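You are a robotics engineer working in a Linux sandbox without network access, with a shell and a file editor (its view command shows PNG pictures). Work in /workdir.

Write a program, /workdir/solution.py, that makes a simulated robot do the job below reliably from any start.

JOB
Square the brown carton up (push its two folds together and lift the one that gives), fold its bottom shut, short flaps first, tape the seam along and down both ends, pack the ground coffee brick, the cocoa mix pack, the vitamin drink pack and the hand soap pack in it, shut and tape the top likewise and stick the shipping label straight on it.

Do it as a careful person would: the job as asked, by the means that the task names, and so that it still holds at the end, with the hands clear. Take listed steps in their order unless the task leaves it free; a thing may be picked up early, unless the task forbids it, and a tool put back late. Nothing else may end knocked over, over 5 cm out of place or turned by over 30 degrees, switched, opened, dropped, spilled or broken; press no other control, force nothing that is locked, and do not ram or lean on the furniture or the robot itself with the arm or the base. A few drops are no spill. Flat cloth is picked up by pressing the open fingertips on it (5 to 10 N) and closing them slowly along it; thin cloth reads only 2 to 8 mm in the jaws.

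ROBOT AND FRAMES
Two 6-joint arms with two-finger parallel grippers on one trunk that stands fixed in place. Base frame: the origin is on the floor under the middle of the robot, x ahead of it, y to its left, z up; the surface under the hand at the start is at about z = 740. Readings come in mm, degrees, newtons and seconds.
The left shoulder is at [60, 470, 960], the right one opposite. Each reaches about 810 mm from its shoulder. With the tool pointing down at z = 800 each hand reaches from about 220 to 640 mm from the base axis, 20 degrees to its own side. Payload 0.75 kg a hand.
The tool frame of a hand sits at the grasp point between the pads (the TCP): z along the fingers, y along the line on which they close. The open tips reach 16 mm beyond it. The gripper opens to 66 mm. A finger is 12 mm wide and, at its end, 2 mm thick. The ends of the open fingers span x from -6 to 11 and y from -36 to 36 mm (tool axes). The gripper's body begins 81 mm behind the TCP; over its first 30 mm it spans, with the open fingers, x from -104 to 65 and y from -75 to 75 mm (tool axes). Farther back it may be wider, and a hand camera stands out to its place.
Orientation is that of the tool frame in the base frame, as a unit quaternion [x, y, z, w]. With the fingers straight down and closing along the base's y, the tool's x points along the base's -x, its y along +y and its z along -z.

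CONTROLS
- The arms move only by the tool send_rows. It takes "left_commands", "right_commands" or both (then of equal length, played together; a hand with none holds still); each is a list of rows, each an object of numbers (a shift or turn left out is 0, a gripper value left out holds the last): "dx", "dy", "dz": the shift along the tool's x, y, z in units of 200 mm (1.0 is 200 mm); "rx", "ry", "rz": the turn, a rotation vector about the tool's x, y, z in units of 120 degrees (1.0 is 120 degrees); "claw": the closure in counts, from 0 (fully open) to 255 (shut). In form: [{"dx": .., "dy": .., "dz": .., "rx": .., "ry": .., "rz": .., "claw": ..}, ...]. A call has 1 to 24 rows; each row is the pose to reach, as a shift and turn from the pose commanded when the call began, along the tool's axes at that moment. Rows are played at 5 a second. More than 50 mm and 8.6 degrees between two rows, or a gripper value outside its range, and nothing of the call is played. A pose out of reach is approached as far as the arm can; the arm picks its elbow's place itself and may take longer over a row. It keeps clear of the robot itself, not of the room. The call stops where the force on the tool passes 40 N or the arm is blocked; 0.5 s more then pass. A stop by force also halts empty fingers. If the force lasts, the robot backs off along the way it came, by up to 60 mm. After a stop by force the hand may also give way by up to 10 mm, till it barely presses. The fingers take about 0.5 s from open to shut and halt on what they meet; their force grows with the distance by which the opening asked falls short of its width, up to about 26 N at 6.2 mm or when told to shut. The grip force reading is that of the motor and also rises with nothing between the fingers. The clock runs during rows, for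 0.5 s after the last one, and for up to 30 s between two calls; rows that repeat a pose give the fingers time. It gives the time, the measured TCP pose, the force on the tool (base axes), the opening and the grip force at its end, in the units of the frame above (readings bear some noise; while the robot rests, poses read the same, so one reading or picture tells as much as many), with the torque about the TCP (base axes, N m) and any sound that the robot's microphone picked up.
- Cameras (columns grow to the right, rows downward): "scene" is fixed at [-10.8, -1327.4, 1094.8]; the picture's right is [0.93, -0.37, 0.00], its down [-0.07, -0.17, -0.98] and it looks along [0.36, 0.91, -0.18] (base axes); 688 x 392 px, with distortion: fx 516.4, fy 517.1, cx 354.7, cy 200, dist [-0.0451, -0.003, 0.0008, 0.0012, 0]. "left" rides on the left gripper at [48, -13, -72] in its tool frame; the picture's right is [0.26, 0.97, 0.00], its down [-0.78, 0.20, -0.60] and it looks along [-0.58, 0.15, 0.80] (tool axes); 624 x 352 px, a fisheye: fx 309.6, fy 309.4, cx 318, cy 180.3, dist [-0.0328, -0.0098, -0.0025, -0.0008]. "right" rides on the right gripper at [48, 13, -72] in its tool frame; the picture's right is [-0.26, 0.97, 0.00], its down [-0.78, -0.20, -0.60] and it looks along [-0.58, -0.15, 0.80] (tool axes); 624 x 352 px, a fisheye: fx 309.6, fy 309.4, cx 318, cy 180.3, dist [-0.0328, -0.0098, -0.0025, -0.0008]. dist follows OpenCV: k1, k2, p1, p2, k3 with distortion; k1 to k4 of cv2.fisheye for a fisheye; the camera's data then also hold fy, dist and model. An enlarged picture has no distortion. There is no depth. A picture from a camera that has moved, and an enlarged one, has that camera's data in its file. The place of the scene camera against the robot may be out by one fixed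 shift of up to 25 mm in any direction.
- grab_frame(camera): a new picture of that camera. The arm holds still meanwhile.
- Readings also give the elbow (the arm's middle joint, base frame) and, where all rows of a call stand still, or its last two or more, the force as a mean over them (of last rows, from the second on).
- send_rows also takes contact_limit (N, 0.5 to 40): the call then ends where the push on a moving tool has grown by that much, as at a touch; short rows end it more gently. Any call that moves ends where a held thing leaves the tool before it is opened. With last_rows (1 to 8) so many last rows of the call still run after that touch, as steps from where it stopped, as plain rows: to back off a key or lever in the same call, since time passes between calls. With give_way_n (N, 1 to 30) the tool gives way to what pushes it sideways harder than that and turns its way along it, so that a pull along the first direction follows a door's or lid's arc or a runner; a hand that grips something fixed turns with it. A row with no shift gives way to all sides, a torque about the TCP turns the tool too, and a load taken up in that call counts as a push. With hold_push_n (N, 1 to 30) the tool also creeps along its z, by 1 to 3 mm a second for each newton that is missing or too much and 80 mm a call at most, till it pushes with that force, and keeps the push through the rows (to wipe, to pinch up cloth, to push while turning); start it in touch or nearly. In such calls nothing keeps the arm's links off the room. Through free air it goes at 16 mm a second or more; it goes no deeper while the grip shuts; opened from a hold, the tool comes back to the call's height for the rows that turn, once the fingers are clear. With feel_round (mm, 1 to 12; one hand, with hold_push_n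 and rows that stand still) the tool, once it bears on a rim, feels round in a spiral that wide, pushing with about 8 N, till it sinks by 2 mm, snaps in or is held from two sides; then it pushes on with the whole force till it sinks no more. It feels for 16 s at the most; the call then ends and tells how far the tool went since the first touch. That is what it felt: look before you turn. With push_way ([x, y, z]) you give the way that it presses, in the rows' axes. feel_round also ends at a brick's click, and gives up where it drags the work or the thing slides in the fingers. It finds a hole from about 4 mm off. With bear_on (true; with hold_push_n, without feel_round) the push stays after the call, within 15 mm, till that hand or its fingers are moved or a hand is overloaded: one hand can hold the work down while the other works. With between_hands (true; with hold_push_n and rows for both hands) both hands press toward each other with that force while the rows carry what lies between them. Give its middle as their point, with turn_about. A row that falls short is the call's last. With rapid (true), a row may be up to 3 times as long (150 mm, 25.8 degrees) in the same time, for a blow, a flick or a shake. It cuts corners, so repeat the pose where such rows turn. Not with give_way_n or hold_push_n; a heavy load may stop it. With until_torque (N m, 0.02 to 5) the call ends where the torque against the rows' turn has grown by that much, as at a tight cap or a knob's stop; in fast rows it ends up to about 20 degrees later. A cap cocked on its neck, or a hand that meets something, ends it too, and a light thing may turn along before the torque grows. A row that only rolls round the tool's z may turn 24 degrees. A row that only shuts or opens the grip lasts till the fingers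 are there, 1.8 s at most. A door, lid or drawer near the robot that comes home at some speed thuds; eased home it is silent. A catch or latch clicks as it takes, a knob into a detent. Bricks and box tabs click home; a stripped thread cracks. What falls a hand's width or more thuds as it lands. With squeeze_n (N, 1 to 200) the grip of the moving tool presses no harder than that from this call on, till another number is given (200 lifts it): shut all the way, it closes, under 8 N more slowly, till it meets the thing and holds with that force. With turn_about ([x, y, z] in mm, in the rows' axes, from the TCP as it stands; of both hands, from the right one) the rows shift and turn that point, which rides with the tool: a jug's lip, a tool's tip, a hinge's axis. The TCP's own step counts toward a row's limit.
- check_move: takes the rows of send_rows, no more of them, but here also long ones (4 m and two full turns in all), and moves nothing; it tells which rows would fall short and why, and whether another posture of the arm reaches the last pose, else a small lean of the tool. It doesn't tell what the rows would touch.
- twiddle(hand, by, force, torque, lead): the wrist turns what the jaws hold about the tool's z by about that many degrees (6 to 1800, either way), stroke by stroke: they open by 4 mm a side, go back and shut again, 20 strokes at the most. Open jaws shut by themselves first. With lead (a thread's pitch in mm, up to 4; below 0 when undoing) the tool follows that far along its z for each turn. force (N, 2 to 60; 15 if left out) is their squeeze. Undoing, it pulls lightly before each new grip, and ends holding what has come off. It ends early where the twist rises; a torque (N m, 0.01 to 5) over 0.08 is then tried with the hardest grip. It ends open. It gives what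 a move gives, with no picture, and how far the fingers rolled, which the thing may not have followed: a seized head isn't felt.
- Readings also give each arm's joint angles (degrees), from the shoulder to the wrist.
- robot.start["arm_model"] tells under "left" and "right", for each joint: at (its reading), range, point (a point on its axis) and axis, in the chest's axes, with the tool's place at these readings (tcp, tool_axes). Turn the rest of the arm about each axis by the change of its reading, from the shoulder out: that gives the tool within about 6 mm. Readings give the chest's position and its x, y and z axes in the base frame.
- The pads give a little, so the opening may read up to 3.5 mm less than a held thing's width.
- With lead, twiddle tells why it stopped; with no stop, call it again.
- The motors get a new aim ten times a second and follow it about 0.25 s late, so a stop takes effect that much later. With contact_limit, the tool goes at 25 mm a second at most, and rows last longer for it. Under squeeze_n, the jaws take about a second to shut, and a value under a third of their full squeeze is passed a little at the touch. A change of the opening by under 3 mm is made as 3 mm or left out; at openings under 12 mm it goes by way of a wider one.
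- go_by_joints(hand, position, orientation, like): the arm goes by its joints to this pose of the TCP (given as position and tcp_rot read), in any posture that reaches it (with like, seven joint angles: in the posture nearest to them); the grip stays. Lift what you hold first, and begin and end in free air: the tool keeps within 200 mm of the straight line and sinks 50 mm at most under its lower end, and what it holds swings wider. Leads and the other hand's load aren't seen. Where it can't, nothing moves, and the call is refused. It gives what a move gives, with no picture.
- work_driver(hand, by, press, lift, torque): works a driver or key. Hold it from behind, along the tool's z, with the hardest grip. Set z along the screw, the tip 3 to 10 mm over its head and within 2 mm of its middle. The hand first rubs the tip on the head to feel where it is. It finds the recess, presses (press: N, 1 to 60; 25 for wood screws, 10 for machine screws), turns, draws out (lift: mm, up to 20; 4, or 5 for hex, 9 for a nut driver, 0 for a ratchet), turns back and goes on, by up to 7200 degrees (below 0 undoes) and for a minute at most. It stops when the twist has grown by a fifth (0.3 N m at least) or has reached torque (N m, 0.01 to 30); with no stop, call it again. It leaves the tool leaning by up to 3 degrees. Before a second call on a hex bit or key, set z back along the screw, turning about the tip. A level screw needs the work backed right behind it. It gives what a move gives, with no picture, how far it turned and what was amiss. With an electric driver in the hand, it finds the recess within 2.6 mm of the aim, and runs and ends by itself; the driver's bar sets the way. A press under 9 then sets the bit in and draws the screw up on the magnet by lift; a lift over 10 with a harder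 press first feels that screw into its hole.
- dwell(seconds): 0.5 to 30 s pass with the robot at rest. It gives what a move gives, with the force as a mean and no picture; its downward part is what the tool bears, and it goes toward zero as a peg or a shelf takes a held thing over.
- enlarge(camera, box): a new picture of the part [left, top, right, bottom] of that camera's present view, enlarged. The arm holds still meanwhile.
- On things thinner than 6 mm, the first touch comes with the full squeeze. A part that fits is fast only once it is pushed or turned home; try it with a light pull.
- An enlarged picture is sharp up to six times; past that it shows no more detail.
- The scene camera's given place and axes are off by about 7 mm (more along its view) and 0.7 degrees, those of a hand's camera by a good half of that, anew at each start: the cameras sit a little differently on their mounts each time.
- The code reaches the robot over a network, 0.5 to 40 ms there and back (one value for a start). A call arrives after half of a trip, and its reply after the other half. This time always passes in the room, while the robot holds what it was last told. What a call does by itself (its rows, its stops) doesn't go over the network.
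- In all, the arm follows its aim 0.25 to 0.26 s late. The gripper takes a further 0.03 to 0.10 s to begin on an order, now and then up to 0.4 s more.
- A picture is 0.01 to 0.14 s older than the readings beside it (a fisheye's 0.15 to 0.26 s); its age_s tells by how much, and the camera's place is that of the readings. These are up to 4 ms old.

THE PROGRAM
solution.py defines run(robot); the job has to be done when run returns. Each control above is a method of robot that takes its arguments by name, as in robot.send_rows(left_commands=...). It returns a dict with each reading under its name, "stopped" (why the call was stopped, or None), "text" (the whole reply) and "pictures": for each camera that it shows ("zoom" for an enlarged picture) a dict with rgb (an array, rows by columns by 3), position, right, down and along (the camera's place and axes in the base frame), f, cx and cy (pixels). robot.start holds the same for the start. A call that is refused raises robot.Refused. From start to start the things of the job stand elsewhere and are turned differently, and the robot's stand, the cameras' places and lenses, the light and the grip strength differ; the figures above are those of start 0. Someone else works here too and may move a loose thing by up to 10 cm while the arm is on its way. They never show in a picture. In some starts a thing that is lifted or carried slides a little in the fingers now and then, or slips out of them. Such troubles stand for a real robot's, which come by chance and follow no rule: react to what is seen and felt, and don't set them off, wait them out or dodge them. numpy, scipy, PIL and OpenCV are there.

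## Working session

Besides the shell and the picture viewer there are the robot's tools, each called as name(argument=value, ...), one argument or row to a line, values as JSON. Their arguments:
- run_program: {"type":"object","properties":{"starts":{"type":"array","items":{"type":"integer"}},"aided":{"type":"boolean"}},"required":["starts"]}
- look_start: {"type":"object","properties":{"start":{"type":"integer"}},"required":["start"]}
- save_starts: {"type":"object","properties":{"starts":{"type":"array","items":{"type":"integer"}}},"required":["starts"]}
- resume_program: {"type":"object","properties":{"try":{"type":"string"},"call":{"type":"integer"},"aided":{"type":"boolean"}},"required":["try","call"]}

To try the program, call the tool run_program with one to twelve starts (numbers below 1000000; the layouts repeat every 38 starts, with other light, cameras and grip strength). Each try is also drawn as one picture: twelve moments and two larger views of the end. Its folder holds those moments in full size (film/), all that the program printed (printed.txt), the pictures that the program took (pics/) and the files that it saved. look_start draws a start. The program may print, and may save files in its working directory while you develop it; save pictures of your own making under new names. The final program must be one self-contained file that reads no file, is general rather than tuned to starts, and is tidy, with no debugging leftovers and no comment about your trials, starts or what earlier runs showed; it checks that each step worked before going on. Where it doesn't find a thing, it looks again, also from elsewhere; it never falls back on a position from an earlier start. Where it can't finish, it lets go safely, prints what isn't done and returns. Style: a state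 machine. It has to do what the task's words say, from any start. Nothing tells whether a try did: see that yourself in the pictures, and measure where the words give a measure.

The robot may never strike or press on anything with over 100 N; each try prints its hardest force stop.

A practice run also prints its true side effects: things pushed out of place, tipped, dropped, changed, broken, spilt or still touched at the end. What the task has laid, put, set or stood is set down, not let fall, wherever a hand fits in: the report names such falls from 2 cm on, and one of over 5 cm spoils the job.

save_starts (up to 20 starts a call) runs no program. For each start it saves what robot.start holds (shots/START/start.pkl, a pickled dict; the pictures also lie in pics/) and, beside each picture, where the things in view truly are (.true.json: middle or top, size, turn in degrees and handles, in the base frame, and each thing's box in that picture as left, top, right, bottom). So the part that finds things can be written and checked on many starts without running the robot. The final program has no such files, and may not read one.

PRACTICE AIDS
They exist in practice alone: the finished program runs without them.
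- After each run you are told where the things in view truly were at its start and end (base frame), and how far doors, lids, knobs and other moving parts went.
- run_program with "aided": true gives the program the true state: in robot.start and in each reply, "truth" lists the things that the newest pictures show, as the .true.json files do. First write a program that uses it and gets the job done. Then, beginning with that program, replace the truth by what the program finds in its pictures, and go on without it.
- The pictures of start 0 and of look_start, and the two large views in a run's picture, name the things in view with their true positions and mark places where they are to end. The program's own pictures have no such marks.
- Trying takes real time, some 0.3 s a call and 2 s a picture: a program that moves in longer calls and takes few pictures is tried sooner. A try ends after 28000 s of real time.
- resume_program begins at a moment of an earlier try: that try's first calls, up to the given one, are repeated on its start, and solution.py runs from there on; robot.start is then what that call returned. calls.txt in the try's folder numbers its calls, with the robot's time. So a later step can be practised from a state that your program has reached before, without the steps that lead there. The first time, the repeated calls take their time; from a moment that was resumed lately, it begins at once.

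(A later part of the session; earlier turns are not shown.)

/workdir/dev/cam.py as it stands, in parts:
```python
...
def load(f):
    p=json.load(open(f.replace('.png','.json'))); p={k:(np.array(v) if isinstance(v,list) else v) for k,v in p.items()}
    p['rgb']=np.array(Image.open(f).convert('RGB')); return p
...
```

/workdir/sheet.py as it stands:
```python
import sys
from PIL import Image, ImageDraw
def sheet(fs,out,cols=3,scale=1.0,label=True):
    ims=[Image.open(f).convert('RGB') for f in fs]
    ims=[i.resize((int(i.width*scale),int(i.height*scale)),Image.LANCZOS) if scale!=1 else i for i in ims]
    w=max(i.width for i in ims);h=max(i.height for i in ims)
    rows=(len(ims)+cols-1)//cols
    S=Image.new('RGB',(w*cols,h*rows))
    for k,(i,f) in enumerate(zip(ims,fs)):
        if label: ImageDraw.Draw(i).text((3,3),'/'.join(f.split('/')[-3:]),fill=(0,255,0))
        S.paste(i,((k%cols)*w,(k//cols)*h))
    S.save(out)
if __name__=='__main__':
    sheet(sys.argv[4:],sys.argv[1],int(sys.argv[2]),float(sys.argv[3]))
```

```bash
cd /workdir; ls; cat dev/lib.py; cat dev/kin.py; cat dev/cam.py; cat dev/exp.py
```

```text
dev
pics
runs
sh.sh
sheet.py
shots
showtrue.py
solution.py
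start0
import sys,os,pickle,time,json
from kin import *
from PIL import Image
np.set_printoptions(precision=1,suppress=True,linewidth=160)
SIDES=('left','right')
def pose_of(r,s): return T(r[s+'_position'],Rot.from_quat(r[s+'_tcp_rot']).as_matrix())
BAND=np.array([.2,.88,.62,.33,.35,.25]); BIAS=np.array([0,-.2,0,0,0,0])
class Bot:
    verb=110
    def __init__(s,robot,resume=None):
        s.robot=robot; s.r=robot.start; s.n=0; s.mem={}; s.hist={}; s.truth={}
        if resume:
            h=pickle.load(open(f'/workdir/runs/{resume[0]}/hist.pkl','rb'))
            s.hist={k:v for k,v in h.items() if k<=resume[1]}
            st=pickle.loads(pickle.dumps(h[resume[1]])); s.cmd=st['cmd']; s.des=st['des']; s.qd=st['qd']; s.sg=st['sg']; s.claw=st['claw']; s.mem=st['mem']; s.n=resume[1]; s.r=st['r']; s.truth=st['truth']
        else:
            s.cmd={k:pose_of(s.r,k) for k in SIDES}; s.claw={k:0 for k in SIDES}
            for t in s.r.get('truth',[]): s.truth[t['name']]=t
            s.des=dict(s.cmd); s.qd={k:s.q(k) for k in SIDES}; s.sg={k:np.zeros(6) for k in SIDES}
            s.mem['scene']={k:v for k,v in s.r['pictures']['scene'].items() if k!='rgb'}
            for k in SIDES: s.joints(k,shift(s.cmd[k],[0,0,10]))
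        s.fresh=set(s.truth)
    def call(s,name,**kw):
        r=getattr(s.robot,name)(**kw); s.n+=1
        if 'clock' in r: s.r={k:v for k,v in r.items() if k not in('pictures','truth')}
        for t in r.get('truth',[]): s.truth[t['name']]=t
        s.fresh=set(t['name'] for t in r.get('truth',[]))
        return r
    def save(s):
        s.hist[s.n]=pickle.loads(pickle.dumps(dict(cmd=s.cmd,des=s.des,qd=s.qd,sg=s.sg,claw=s.claw,mem=s.mem,r=s.r,truth=s.truth)))
        pickle.dump(s.hist,open('hist.pkl','wb'))
    def pose(s,k): return pose_of(s.r,k)
    def force(s,k): return np.array(s.r.get(k+'_mean force',s.r[k+'_wrist_force']))
    def q(s,k): return np.delete(np.array(s.r[k+'_joint angles']),2)
    def width(s,k): return s.r[k+'_grip_width']
    def comp(s,k,M):
        sol=ik(k,M)
        if not sol: print('   ! unreachable',k,M[:3,3]); return M
        q=min(sol,key=lambda q:np.abs(q-s.qd[k]).sum())
        if margin(q)<0: print('   ! limit',k,q)
        s.sg[k]=np.clip(s.sg[k]+(q-s.qd[k])/0.12,-1,1); s.qd[k]=q
        return fk(k,q+s.sg[k]*BAND+BIAS)
    def rows(s,paths,claws={},**kw):
        """paths: side -> list of poses, one a row"""
        n=max(len(p) for p in paths.values())
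        for i in range(0,n,24):
            a={}; C={}
            for k,P in paths.items():
                I=inv(s.cmd[k]); rows=[]; C[k]=[s.cmd[k]]
                for j in range(i,min(n,i+24)):
                    M=s.comp(k,P[min(j,len(P)-1)]); last=C[k][-1]
                    f=max(np.linalg.norm(M[:3,3]-last[:3,3])/(145 if kw.get('rapid') else 49),ang(last[:3,:3].T@M[:3,:3])/(25 if kw.get('rapid') else 8.5))
                    if f>1: M=lerp(last,M,1/f)
                    C[k].append(M)
                    D=I@M; d=D[:3,3]/200; r=rv(D[:3,:3])/120
                    row=dict(dx=d[0],dy=d[1],dz=d[2],rx=r[0],ry=r[1],rz=r[2])
                    if k in claws:
                        c=claws[k]; c=c[min(j,len(c)-1)] if hasattr(c,'__len__') else c
                        row['claw']=s.claw[k]=c
                    rows.append({a:float(b) for a,b in row.items()})
                a[k+'_commands']=rows
            r=s.call('send_rows',**a,**kw)
            for k,P in paths.items():
                s.cmd[k]=C[k][-1]; s.des[k]=P[min(min(n,i+24)-1,len(P)-1)].copy()
                if r['stopped']:
                    m=s.pose(k); s.des[k]=m; s.qd[k]=s.q(k); s.cmd[k]=m
                    if "row's line" in r['stopped']:
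                        c=[lerp(A,B,t) for A,B in zip(C[k],C[k][1:]) for t in np.linspace(0,1,11)]
                        s.cmd[k]=min(c,key=lambda A:np.linalg.norm(A[:3,3]-m[:3,3])+ang(A[:3,:3].T@m[:3,:3]))
            s.save()
            extra=[l for l in r['text'].split('\n') if not l.startswith(('left_','right_','chest','clock')) and 'joints allow' not in l]
            if extra: print('   !',s.n,[e[:s.verb] for e in extra if not e.startswith('stops so far')])
            if r['stopped']: break
        return r
    def move(s,left=None,right=None,v=30,w=6.5,hold=0,claws={},**kw):
        """through waypoints (equal numbers for both hands), v mm and w degrees a row"""
        W={k:(p if isinstance(p,list) else [p]) for k,p in (('left',left),('right',right)) if p is not None}
        m=max(len(p) for p in W.values()); paths={k:[] for k in W}; cur={k:s.des[k] for k in W}
        for i in range(m):
            nx={k:W[k][min(i,len(W[k])-1)] for k in W}
            n=max(1,*[int(np.ceil(max(np.linalg.norm(nx[k][:3,3]-cur[k][:3,3])/v,ang(cur[k][:3,:3].T@nx[k][:3,:3])/w)-1e-6)) for k in W])
            for k in W: paths[k]+=[lerp(cur[k],nx[k],(j+1)/n) for j in range(n)]
            cur=nx
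        for k in W: paths[k]+=[cur[k]]*hold
        return s.rows(paths,claws,**kw)
    def grip(s,k,c,n=1,**kw): return s.rows({k:[s.des[k]]*n},{k:c},**kw)
    def joints(s,k,M,like=None):
        kw={} if like is None else dict(like=[float(x) for x in np.insert(like,2,0)])
        r=s.call('go_by_joints',hand=k,position=M[:3,3].tolist(),orientation=Rot.from_matrix(M[:3,:3]).as_quat().tolist(),**kw)
        s.cmd[k]=s.pose(k); s.des[k]=s.pose(k); s.qd[k]=s.q(k); s.save()
        if r['stopped']: print('  ! joints',r['stopped'])
        return r
    def settle(s,k,M,n=2,tol=1.5):
        for i in range(n):
            P=s.pose(k); d=M[:3,3]-P[:3,3]; dR=M[:3,:3]@P[:3,:3].T
            if np.linalg.norm(d)<tol and ang(dR)<0.7: break
            s.move(**{k:T(s.des[k][:3,3]+d,dR@s.des[k][:3,:3])})
    def dwell(s,t=0.5):
        r=s.call('dwell',seconds=t); s.save(); return r
    def pic(s,cam,box=None,name=None):
        r=s.call('grab_frame',camera=cam) if box is None else s.call('enlarge',camera=cam,box=[int(b) for b in box])
        s.save(); p=list(r['pictures'].values())[0]
        if name: Image.fromarray(p['rgb']).save(f'v_{s.n:03d}_{name}.png')
        return p
    def zoom(s,pt,size=500,name='z'):
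        """scene camera, enlarged round a point"""
        c=s.mem.get('scene')
        if c is None: c=s.mem['scene']={k:v for k,v in s.pic('scene').items() if k!='rgb'}
        d=np.asarray(pt,float)-c['position']; z=d@c['along']; u=c['cx']+c['f']*(d@c['right'])/z; v=c['cy']+c['f']*(d@c['down'])/z
        w=min(343,size*c['f']/z/2); h=w*392/688
        u=np.clip(u,w,688-w); v=np.clip(v,h,392-h)
        return s.pic('scene',[u-w,v-h,u+w,v+h],name)
    def show(s,tag='',sides=SIDES):
        print(f'[{s.n}] t={s.r["clock"]} {tag}')
        for k in sides:
            P=s.pose(k); print(f'    {k[0]}: p',P[:3,3],'lag',P[:3,3]-s.des[k][:3,3],rv(P[:3,:3]@s.des[k][:3,:3].T),'F',s.force(k),'w',s.width(k),'q',np.round(s.q(k)).astype(int))
    def brief(s,tag=''):
        t=s.truth; c=t.get('brown carton',{})
        print(f'[{s.n}] {tag}',' '.join(f"{k[0]}{s.pose(k)[:3,3]} F{np.round(s.force(k)).astype(int)}" for k in SIDES),'| c',c.get('centre'),c.get('yaw'),c.get('tilt'),'W',t['brown carton left wall']['now'],t.get('brown carton right wall',{}).get('now'))
    def carton(s):
        t=s.truth; c=t.get('brown carton',{}); 
        print('    carton',c.get('centre'),'yaw',c.get('yaw'),'tilt',c.get('tilt'),' '.join(f"{n[13:].replace(' bottom flap','B').replace(' top flap','T').replace(' wall','W')}={v['now']:.0f}{'' if n in s.fresh else '?'}" for n,v in sorted(t.items()) if 'now' in v))
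    def thing(s,n):
        t=s.truth.get(n,{}); print('   ',n,'' if n in s.fresh else '(old)',{k:v for k,v in t.items() if k not in('name','box')})

    def lag(s,k): return s.pose(k)[:3,3]-s.des[k][:3,3]
    def touch(s,k,d,dist,step=3,f=5,lag=3.5):
        """step along d till the arm stops following and the force has risen"""
        d=unit(d); s.move(**{k:shift(s.des[k],d*step)}); l0=s.lag(k)@d; f0=s.force(k)@d
        for i in range(int(dist/step)):
            s.move(**{k:shift(s.des[k],d*step)})
            l=s.lag(k)@d; F=s.force(k)@d
            if s.verb>200: print('     touch',s.pose(k)[:3,3],round(l,1),round(F,1))
            if l0-l>lag and f0-F>f: return True
            l0=max(l0,l); f0=max(f0,F)
        return False
def lean(deg,d):
    d=unit(d); return aimx(np.sin(np.radians(deg))*d-np.cos(np.radians(deg))*Z,d)
def sc(a): return np.sin(np.radians(a)),np.cos(np.radians(a))
import numpy as np
from scipy.spatial.transform import Rotation as Rot
X,Y,Z=np.eye(3)
def unit(v):
    v=np.asarray(v,float); return v/np.linalg.norm(v)
def rot(axis,deg): return Rot.from_rotvec(unit(axis)*np.radians(deg)).as_matrix()
def T(p=(0,0,0),R=None):
    M=np.eye(4); M[:3,3]=p
    if R is not None: M[:3,:3]=R
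    return M
def inv(M):
    return T(-M[:3,:3].T@M[:3,3],M[:3,:3].T)
def ap(M,p): return np.asarray(p,float)@M[:3,:3].T+M[:3,3]
def aim(z,y):
    z=unit(z); y=np.asarray(y,float); y=unit(y-z*(y@z)); return np.column_stack([np.cross(y,z),y,z])
def aimx(z,x):
    z=unit(z); x=np.asarray(x,float); x=unit(x-z*(x@z)); return np.column_stack([x,np.cross(z,x),z])
DOWN=aim(-Z,Y)
def rv(R): return np.degrees(Rot.from_matrix(R).as_rotvec())
def ang(R): return float(np.linalg.norm(rv(R)))
def lerp(A,B,t):
    r=Rot.from_matrix(A[:3,:3].T@B[:3,:3]).as_rotvec()
    return T(A[:3,3]+(B[:3,3]-A[:3,3])*t,A[:3,:3]@Rot.from_rotvec(r*t).as_matrix())
def shift(M,d): return T(M[:3,3]+np.asarray(d,float),M[:3,:3])
def about(M,p,axis,deg):
    R=rot(axis,deg); p=np.asarray(p,float); return T(p+R@(M[:3,3]-p),R@M[:3,:3])
SH={'left':np.array([60,470,960.]),'right':np.array([60,-470,960.])}
SG={'left':-1,'right':1}
LIM=np.array([[-175,175],[-104,70],[2,178],[-175,175],[-105,126],[-175,175]],float)
F0=np.array([[0,0,1],[0,1,0],[-1,0,0.]])   # tool axes in the wrist frame (x forward)
def fk(side,q,all=False):
    s=SG[side]
    R0=rot(Z,s*q[0]); R1=R0@rot(Y,q[1]); e=SH[side]+R1@[60,0,300.]
    R2=R1@rot(Y,q[2]-90); w=e+R2@[300.,0,0]
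    R=R2@rot(X,s*q[3])@rot(Y,q[4])@rot(X,s*q[5])
    M=T(w+R@[200.,0,0],R@F0)
    return (M,e,w) if all else M
def ik(side,M):
    """both wrist solutions; None if out of reach"""
    s=SG[side]; w=M[:3,3]-200*M[:3,2]-SH[side]
    q0=np.degrees(np.arctan2(w[1],w[0])); r=np.hypot(w[0],w[1]); d=np.hypot(r,w[2])
    L1=np.hypot(60,300);L2=300
    if d>L1+L2-0.01 or d<30: return []
    a=np.degrees(np.arccos((L1**2+d*d-L2**2)/(2*L1*d))); b=np.degrees(np.arccos((L1**2+L2**2-d*d)/(2*L1*L2)))
    off=np.degrees(np.arctan2(60,300))
    q1=90-np.degrees(np.arctan2(w[2],r))-a-off; q2=180-b+off
    Rw=(rot(Z,q0)@rot(Y,q1+q2-90)).T@M[:3,:3]@F0.T
    q4=np.degrees(np.arccos(np.clip(Rw[0,0],-1,1)))
    q3=np.degrees(np.arctan2(Rw[1,0],-Rw[2,0])); q5=np.degrees(np.arctan2(Rw[0,1],Rw[0,2]))
    wr=lambda a:(a+180)%360-180
    return [np.array([s*q0,q1,q2,s*q3,q4,s*q5]),np.array([s*q0,q1,q2,s*wr(q3+180),-q4,s*wr(q5+180)])]
def margin(q): return float(np.min(np.minimum(q-LIM[:,0],LIM[:,1]-q)))
def jac(side,q):
    """6x6: tool velocity (mm, rad) per rad of each joint"""
    s=SG[side]; R0=rot(Z,s*q[0]); R1=R0@rot(Y,q[1]); e=SH[side]+R1@[60,0,300.]
    R2=R1@rot(Y,q[2]-90); w=e+R2@[300.,0,0]; R3=R2@rot(X,s*q[3]); R4=R3@rot(Y,q[4]); p=w+R4@[200.,0,0]
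    A=[s*Z,R0@Y,R0@Y,s*R2@X,R3@Y,s*R4@X]; P=[SH[side],SH[side],e,w,w,w]
    return np.array([np.r_[np.cross(a,p-o),a] for a,o in zip(A,P)]).T
import numpy as np, cv2, json
from PIL import Image
def load(f):
    p=json.load(open(f.replace('.png','.json'))); p={k:(np.array(v) if isinstance(v,list) else v) for k,v in p.items()}
    p['rgb']=np.array(Image.open(f).convert('RGB')); return p
def camR(p):
    R=np.column_stack([p['right'],p['down'],p['along']]); u,_,v=np.linalg.svd(R); return u@v
def project(p,P):
    c=(np.asarray(P,float)-p['position'])@camR(p); x,y,z=c[...,0],c[...,1],c[...,2]
    m=p.get('model'); d=p.get('dist')
    if m=='fisheye':
        r=np.hypot(x,y)+1e-9; t=np.arctan2(r,z); t2=t*t
        s=t*(1+t2*(d[0]+t2*(d[1]+t2*(d[2]+t2*d[3]))))/r; s=np.where(t>1.45,1e3,s); a,b=x*s,y*s
    else:
        z=np.maximum(z,1e-3); a,b=x/z,y/z
        if m=='radial':
            r2=np.minimum(a*a+b*b,1.5); k=1+r2*(d[0]+r2*(d[1]+r2*d[4]))
            a,b=a*k+2*d[2]*a*b+d[3]*(r2+2*a*a),b*k+d[2]*(r2+2*b*b)+2*d[3]*a*b
    return np.stack([p['cx']+p['f']*a,p['cy']+p.get('fy',p['f'])*b],-1)
def ray(p,uv):
    uv=np.asarray(uv,float); a=(uv[...,0]-p['cx'])/p['f']; b=(uv[...,1]-p['cy'])/p.get('fy',p['f']); m=p.get('model'); d=p.get('dist')
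    if m=='fisheye':
        r=np.hypot(a,b)+1e-9; t=r.copy()
        for i in range(12):
            t2=t*t; t=r/(1+t2*(d[0]+t2*(d[1]+t2*(d[2]+t2*d[3]))))
        v=np.stack([a/r*np.sin(t),b/r*np.sin(t),np.cos(t)],-1)
    else:
        if m=='radial':
            a0,b0=a,b
            for i in range(8):
                r2=a*a+b*b; k=1+r2*(d[0]+r2*(d[1]+r2*d[4]))
                a,b=(a0-2*d[2]*a*b-d[3]*(r2+2*a*a))/k,(b0-d[2]*(r2+2*b*b)-2*d[3]*a*b)/k
        v=np.stack([a,b,np.ones_like(a)],-1); v=v/np.linalg.norm(v,axis=-1,keepdims=True)
    return v@camR(p).T
def hit(p,uv,z):
    r=ray(p,uv); return p['position']+r*((z-p['position'][2])/r[...,2])[...,None]
def ortho(p,o,u,v,w,h,res=1.0,grid=0):
    """picture of the plane through o; u to the right, v down; w,h in mm, centred"""
    a=(np.arange(int(w/res))*res-w/2); b=(np.arange(int(h/res))*res-h/2)
    P=np.asarray(o,float)+a[None,:,None]*np.asarray(u,float)+b[:,None,None]*np.asarray(v,float)
    m=project(p,P).astype(np.float32); im=cv2.remap(p['rgb'],m[...,0],m[...,1],cv2.INTER_CUBIC)
    if grid:
        for g in np.arange(-1000,1000,grid):
            x=int((g+w/2)/res); y=int((g+h/2)/res); c=(0,255,255) if g==0 else (0,160,0)
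            if 0<=x<im.shape[1]: im[::3,x]=c; cv2.putText(im,str(g),(x+1,10),0,0.35,(255,255,255))
            if 0<=y<im.shape[0]: im[y,::3]=c; cv2.putText(im,str(g),(1,y-1),0,0.35,(255,255,255))
    return im
from lib import *
def run(robot):
    b=Bot(robot); b.verb=60; rng=np.random.default_rng(0)
    b.move(left=T([500,420,850],DOWN),right=T([400,-250,850],DOWN),claws=dict(left=255,right=255))
    b.move(left=T([500,420,768],DOWN),right=T([400,-250,778],DOWN))
    for k in SIDES: b.touch(k,-Z,40,f=10)
    q0={k:ik(k,b.cmd[k])[0] for k in SIDES}; log=[]
    b.comp=lambda k,M:M
    for i in range(40):
        b.move(**{k:fk(k,q0[k]+rng.uniform(-1,1,6)*[.8,.6,.6,1.5,1.5,1.5]) for k in SIDES},hold=2)
        log.append(({k:b.cmd[k].copy() for k in SIDES},b.r))
    np.set_printoptions(precision=3)
    for k in SIDES:
        E=[];Tq=[]
        for c,r in log:
            q=ik(k,pose_of(r,k))[0]*.5+.5*np.delete(r[k+'_joint angles'],2); qc=ik(k,c[k])[0]
            J=jac(k,q); J[:3]/=1000
            Tq.append(J.T@np.r_[r[k+'_mean force'],r[k+'_ft_torque']]); E.append(q-qc)
        E=np.array(E);Tq=np.array(Tq)
        fit=[np.polyfit(E[:,j],Tq[:,j],1) for j in range(6)]
        print(k,'Nm/deg',np.array([f[0] for f in fit]),'off',np.array([f[1] for f in fit]),'r',np.array([np.corrcoef(E[:,j],Tq[:,j])[0,1] for j in range(6)]),'sd',E.std(0))
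```

View /workdir/start0/pics/000_scene.png

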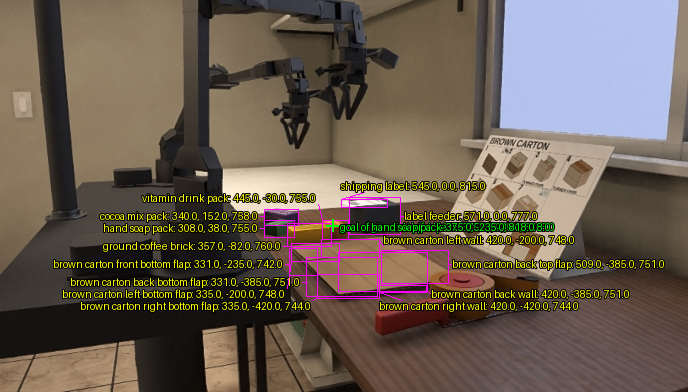

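```bash
cd /workdir; cat sh.sh; cat solution.py; ls runs runs/011_start19 runs/011_start19/pics | head -80; cat runs/011_start19/out.txt | head -60; ls shots/0 shots/0/pics; cat shots/0/pics/*scene.true.json | head -c 3500
```

```text
#!/bin/bash
# usage: sh.sh [cols] [scale] : newest run's prints + sheet of its v_ pictures
d=$(ls -d /workdir/runs/* | sort | tail -1); echo $d; cat $d/out.txt $d/printed.txt | cut -c1-260
ls $d/v_*.png >/dev/null 2>&1 && python3 /workdir/sheet.py /workdir/pics/s.png ${1:-3} ${2:-0.8} $d/v_*.png
import sys
sys.path.insert(0,'/workdir/dev')
def run(robot):
    import exp, contextlib
    with open('out.txt','w') as f, contextlib.redirect_stdout(f):
        exp.run(robot)
runs:
002_start0
003_start0
004_start18
005_start18
006_start18
007_start18
007_start5
008_start18
009_start19
010_start19
011_start19
012_start19
013_start18

runs/011_start19:
calls.txt
film
film.png
hist.pkl
out.txt
pics
printed.txt
solution.py
v_022_z.png
v_025_l.png
v_026_r.png

runs/011_start19/pics:
000_left.json
000_left.png
000_right.json
000_right.png
000_scene.json
000_scene.png
003_scene.json
003_scene.png
025_zoom.json
025_zoom.png
028_zoom.json
028_zoom.png
029_zoom.json
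029_zoom.png
[5] t=6.6 
    l: p [468.3  50.5 767.4] lag [-1.7  0.5 -0.6] [ 0.9  0.4 -0.5] F [ 2.1 -1.2  1.1] w 0.0 q [ 42  55  58  12  58 126]
    r: p [ 467.7 -366.2  766.6] lag [-2.3  3.8 -1.4] [ 0.7  0.7 -0.3] F [ 0.3 -0.4  1.5] w 0.0 q [  6  33 106  28  44  76]
[14] t=13.0 touch
    l: p [468.1  50.7 748.7] lag [-1.9  0.7 -4.3] [ 0.9  0.7 -0.5] F [-3.8  3.2  4.2] w 0.0 q [ 42  57  58  12  57 126]
    r: p [ 466.4 -366.5  756.9] lag [-3.6  3.5  0.9] [0.6 0.7 0. ] F [-6.5 -3.4 12. ] w 0.0 q [  6  34 106  28  43  74]
[19] h=3 l[478.   30.5 748.9] F[-4  8  7] r[ 473.  -373.6  759.9] F[ 0  0 -2] | c [470.0, -88.0, 742.0] -90.0 0 W 2.0 2.0
[20] near l[478.1  30.2 748.9] F[-5 10  8] r[ 476.  -361.3  761.5] F[-3 -8  1] | c [470.0, -88.0, 742.0] -90.0 0 W 2.0 2.0
[21] pushed l[489.7  30.8 749.1] F[-12  27  16] r[ 481.2 -359.5  759.6] F[ -6 -23   2] | c [476.0, -86.0, 742.0] -93.0 0 W 2.0 2.0
[23] up 6 l[490.1  30.9 749.1] F[-11  26  14] r[ 477.8 -359.2  760.8] F[ -2 -23  -2] | c [476.0, -86.0, 742.0] -93.0 0 W 2.0 2.0
[24] up 14 l[490.6  30.8 749. ] F[-9 25 14] r[ 478.4 -358.5  770. ] F[  0 -23  -3] | c [477.0, -86.0, 742.0] -93.0 0 W 5.3 5.3
shots/0:
pics
start.pkl

shots/0/pics:
000_left.json
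000_left.png
000_left.true.json
000_right.json
000_right.png
000_right.true.json
000_scene.json
000_scene.png
000_scene.true.json
{"time_s": 0.0, "things": [{"name": "brown carton", "centre": [420.0, -235.0, 742.0], "size": [220.0, 101.0, 4.0], "yaw": -90.0, "tilt": 0, "foot_top_z": [740.0, 743.0]}, {"name": "ground coffee brick", "centre": [357.0, -82.0, 760.0], "size": [100.0, 52.0, 40.0], "yaw": -180.0, "tilt": 0, "foot_top_z": [740.0, 780.0], "box": [287, 223, 331, 246]}, {"name": "brown carton inside", "top": [375.0, -235.0, 818.0], "size": [208.0, 138.0], "yaw": -90.0}, {"name": "cocoa mix pack", "centre": [340.0, 152.0, 758.0], "size": [95.0, 52.0, 36.0], "yaw": -61.0, "tilt": 0, "foot_top_z": [740.0, 776.0], "box": [264, 209, 298, 225]}, {"name": "vitamin drink pack", "centre": [445.0, -30.0, 755.0], "size": [85.0, 45.0, 30.0], "yaw": -90.0, "tilt": 0, "foot_top_z": [740.0, 770.0], "box": [322, 220, 348, 239]}, {"name": "hand soap pack", "centre": [308.0, 38.0, 755.0], "size": [70.0, 45.0, 30.0], "yaw": -145.0, "tilt": 0, "foot_top_z": [740.0, 770.0], "box": [264, 220, 294, 237]}, {"name": "shipping label", "centre": [545.0, 0.0, 815.0], "size": [76.0, 114.0, 0.0], "yaw": -90.0, "tilt": 0, "foot_top_z": [814.0, 816.0], "box": [341, 199, 387, 207]}, {"name": "label feeder", "centre": [571.0, 0.0, 777.0], "size": [120.0, 118.0, 75.0], "yaw": -90.0, "tilt": 0, "foot_top_z": [740.0, 815.0], "box": [349, 197, 400, 234]}, {"name": "brown carton back wall", "centre": [420.0, -385.0, 751.0], "moves": "turns", "axis": [-1.0, 0.0, 0.0], "pivot": [420.0, -495.0, 749.0], "now": 178.0, "shut_open": [90.0, 0.0], "box": [338, 252, 427, 291]}, {"name": "brown carton back bottom flap", "centre": [331.0, -385.0, 751.0], "handles": [[301.0, -421.0, 751.0]], "moves": "turns", "axis":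 [0.0, -1.0, 0.0], "pivot": [369.0, -385.0, 751.0], "now": 0.0, "shut_open": [90.0, 0.0], "box": [306, 257, 377, 296]}, {"name": "brown carton front bottom flap", "centre": [331.0, -235.0, 742.0], "handles": [[301.0, -199.0, 742.0]], "moves": "turns", "axis": [0.0, 1.0, 0.0], "pivot": [369.0, -235.0, 742.0], "now": 0.0, "shut_open": [90.0, 0.0], "box": [289, 248, 317, 275]}, {"name": "brown carton left wall", "centre": [420.0, -200.0, 748.0], "moves": "turns", "axis": [-1.0, 0.0, 0.0], "pivot": [420.0, -275.0, 749.0], "now": 2.0, "shut_open": [90.0, 0.0], "box": [321, 239, 379, 257]}, {"name": "brown carton left bottom flap", "centre": [335.0, -200.0, 748.0], "handles": [[305.0, -224.0, 749.0]], "moves": "turns", "axis": [0.0, -1.0, 0.03], "pivot": [373.0, -200.0, 748.0], "now": 0.0, "shut_open": [90.0, 0.0], "box": [291, 243, 339, 261]}, {"name": "brown carton right wall", "centre": [420.0, -420.0, 744.0], "moves": "turns", "axis": [-1.0, 0.0, 0.0], "pivot": [420.0, -345.0, 743.0], "now": 2.0, "shut_open": [90.0, 0.0], "box": [379, 285, 426, 292]}, {"name": "brown carton right bottom flap", "centre": [335.0, -420.0, 744.0], "handles": [[305.0, -396.0, 744.0]], "moves": "turns", "axis": [0.0, 1.0, -0.03], "pivot": [373.0, -420.0, 744.0], "now": -0.0, "shut_open": [90.0, 0.0], "box": [317, 274, 379, 298]}, {"name": "brown carton back top flap", "centre": [509.0, -385.0, 751.0], "handles": [[539.0, -385.0, 751.0]], "moves": "turns", "axis": [0.0, 1.0, 0.0], "pivot": [471.0, -385.0, 751.0], "now": 0.0, "shut_open": [90.0, 0.0], "box": [381, 250, 448, 283]}]}
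```

```bash
cd /workdir; python3 - <<'E'
import json,glob
for s in range(20):
    seen={}
    for f in glob.glob(f'shots/{s}/pics/*.true.json'):
        for t in json.load(open(f))['things']: seen[t['name']]=t
    c=json.load(open(f'shots/{s}/pics/000_scene.json'))
    g=seen.get('red tape gun',{}); k=seen['brown carton']
    print(s,'cam',[round(x) for x in c['position']],'carton',k['centre'][:2],k['yaw'],'gun',{a:b for a,b in g.items() if a not in('name','box','size','tilt','foot_top_z')})
print(sorted(seen))
E
ls pics | head -50
```

```text
0 cam [-11, -1327, 1095] carton [420.0, -235.0] -90.0 gun {}
1 cam [135, 671, 1136] carton [376.0, -158.0] -96.0 gun {}
2 cam [-229, 334, 1218] carton [406.0, -326.0] -102.0 gun {}
3 cam [169, -882, 1248] carton [420.0, -185.0] -90.0 gun {}
4 cam [145, 693, 1101] carton [328.0, -158.0] -72.0 gun {}
5 cam [207, -930, 1097] carton [414.0, -76.0] -67.0 gun {}
6 cam [-12, -942, 1225] carton [450.0, -263.0] -78.0 gun {}
7 cam [59, -803, 1202] carton [384.0, -114.0] -75.0 gun {}
8 cam [-168, 426, 1224] carton [478.0, -128.0] -116.0 gun {}
9 cam [211, -751, 1073] carton [468.0, -40.0] -77.0 gun {}
s.png
sheet_a.png
sheet_b.pngTraceback (most recent call last):
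  File "<stdin>", line 7, in <module>
KeyError: 'brown carton'
```

```bash
cd /workdir; python3 - <<'E'
import json,glob
names=set()
for s in range(20):
    seen={}
    for f in glob.glob(f'shots/{s}/pics/*.true.json'):
        for t in json.load(open(f))['things']: seen[t['name']]=t
    names|=set(seen)
    c=json.load(open(f'shots/{s}/pics/000_scene.json'))
    g=seen.get('red tape gun',{}); k=seen.get('brown carton',{'centre':[0,0],'yaw':0})
    print(s,'cam',[round(x) for x in c['position']],'carton',k['centre'][:2],k['yaw'],'gun',{a:b for a,b in g.items() if a not in('name','box','size','tilt','foot_top_z')})
print(sorted(names))
E
grep -h -i "gun" runs/*/out.txt | head; ls runs/00[4-6]*/ 
```

```text
0 cam [-11, -1327, 1095] carton [420.0, -235.0] -90.0 gun {}
1 cam [135, 671, 1136] carton [376.0, -158.0] -96.0 gun {}
2 cam [-229, 334, 1218] carton [406.0, -326.0] -102.0 gun {}
3 cam [169, -882, 1248] carton [420.0, -185.0] -90.0 gun {}
4 cam [145, 693, 1101] carton [328.0, -158.0] -72.0 gun {}
5 cam [207, -930, 1097] carton [414.0, -76.0] -67.0 gun {}
6 cam [-12, -942, 1225] carton [450.0, -263.0] -78.0 gun {}
7 cam [59, -803, 1202] carton [384.0, -114.0] -75.0 gun {}
8 cam [-168, 426, 1224] carton [478.0, -128.0] -116.0 gun {}
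9 cam [211, -751, 1073] carton [468.0, -40.0] -77.0 gun {}
10 cam [305, 100, 1696] carton [0, 0] 0 gun {}
11 cam [14, 1006, 1327] carton [358.0, -165.0] -88.0 gun {}
12 cam [-56, -1078, 1223] carton [470.0, -85.0] -90.0 gun {}
13 cam [294, -858, 1193] carton [380.0, -203.0] 23.0 gun {}
14 cam [241, -844, 1055] carton [338.0, -68.0] -85.0 gun {}
15 cam [91, -835, 1099] carton [0, 0] 0 gun {}
16 cam [293, -791, 1259] carton [382.0, -60.0] -104.0 gun {}
17 cam [-198, 472, 1269] carton [404.0, -144.0] -105.0 gun {}
18 cam [294, -892, 1168] carton [420.0, -135.0] -90.0 gun {}
19 cam [166, -787, 1191] carton [470.0, -85.0] -90.0 gun {}
['brown carton', 'brown carton back bottom flap', 'brown carton back top flap', 'brown carton back wall', 'brown carton front bottom flap', 'brown carton front top flap', 'brown carton inside', 'brown carton left bottom flap', 'brown carton left top flap', 'brown carton left wall', 'brown carton right bottom flap', 'brown carton right wall', 'cocoa mix pack', 'ground coffee brick', 'hand soap pack', 'label feeder', 'shipping label', 'vitamin drink pack']
runs/004_start18/:
calls.txt
film
film.png
hist.pkl
pics
printed.txt
solution.py
v_004_gun.png
v_005_gunz.png
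v_007_gun.png
v_008_gunz.png
v_010_gun.png
v_011_gunz.png
v_013_gun.png
v_014_gunz.png
v_016_gun.png
v_017_gunz.png

runs/005_start18/:
calls.txt
film
film.png
hist.pkl
pics
printed.txt
solution.py
v_004_z.png
v_012_z.png
v_013_z.png
v_014_l.png
v_015_r.png

runs/006_start18/:
calls.txt
film
film.png
hist.pkl
pics
printed.txt
solution.py
v_013_l.png
v_014_r.png
v_016_z.png
```

```bash
cd /workdir; grep -i "gun" runs/004_start18/printed.txt | head -5 | cut -c1-400; cat runs/004_start18/solution.py | head -40; python3 sheet.py pics/s.png 2 1.0 runs/004_start18/v_005_gunz.png runs/004_start18/v_008_gunz.png runs/004_start18/v_011_gunz.png runs/004_start18/v_014_gunz.png runs/004_start18/v_017_gunz.png runs/004_start18/v_004_gun.png
```

```text
    red tape gun  {'centre': [439.0, -526.0, 769.0], 'size': [307.0, 125.0, 58.0], 'yaw': 10.0, 'tilt': 0, 'foot_top_z': [740.0, 798.0], 'handles': [[350.0, -559.0, 769.0]]}
import sys
sys.path.insert(0,'/workdir/dev')
def run(robot):
    import exp
    exp.run(robot)
```

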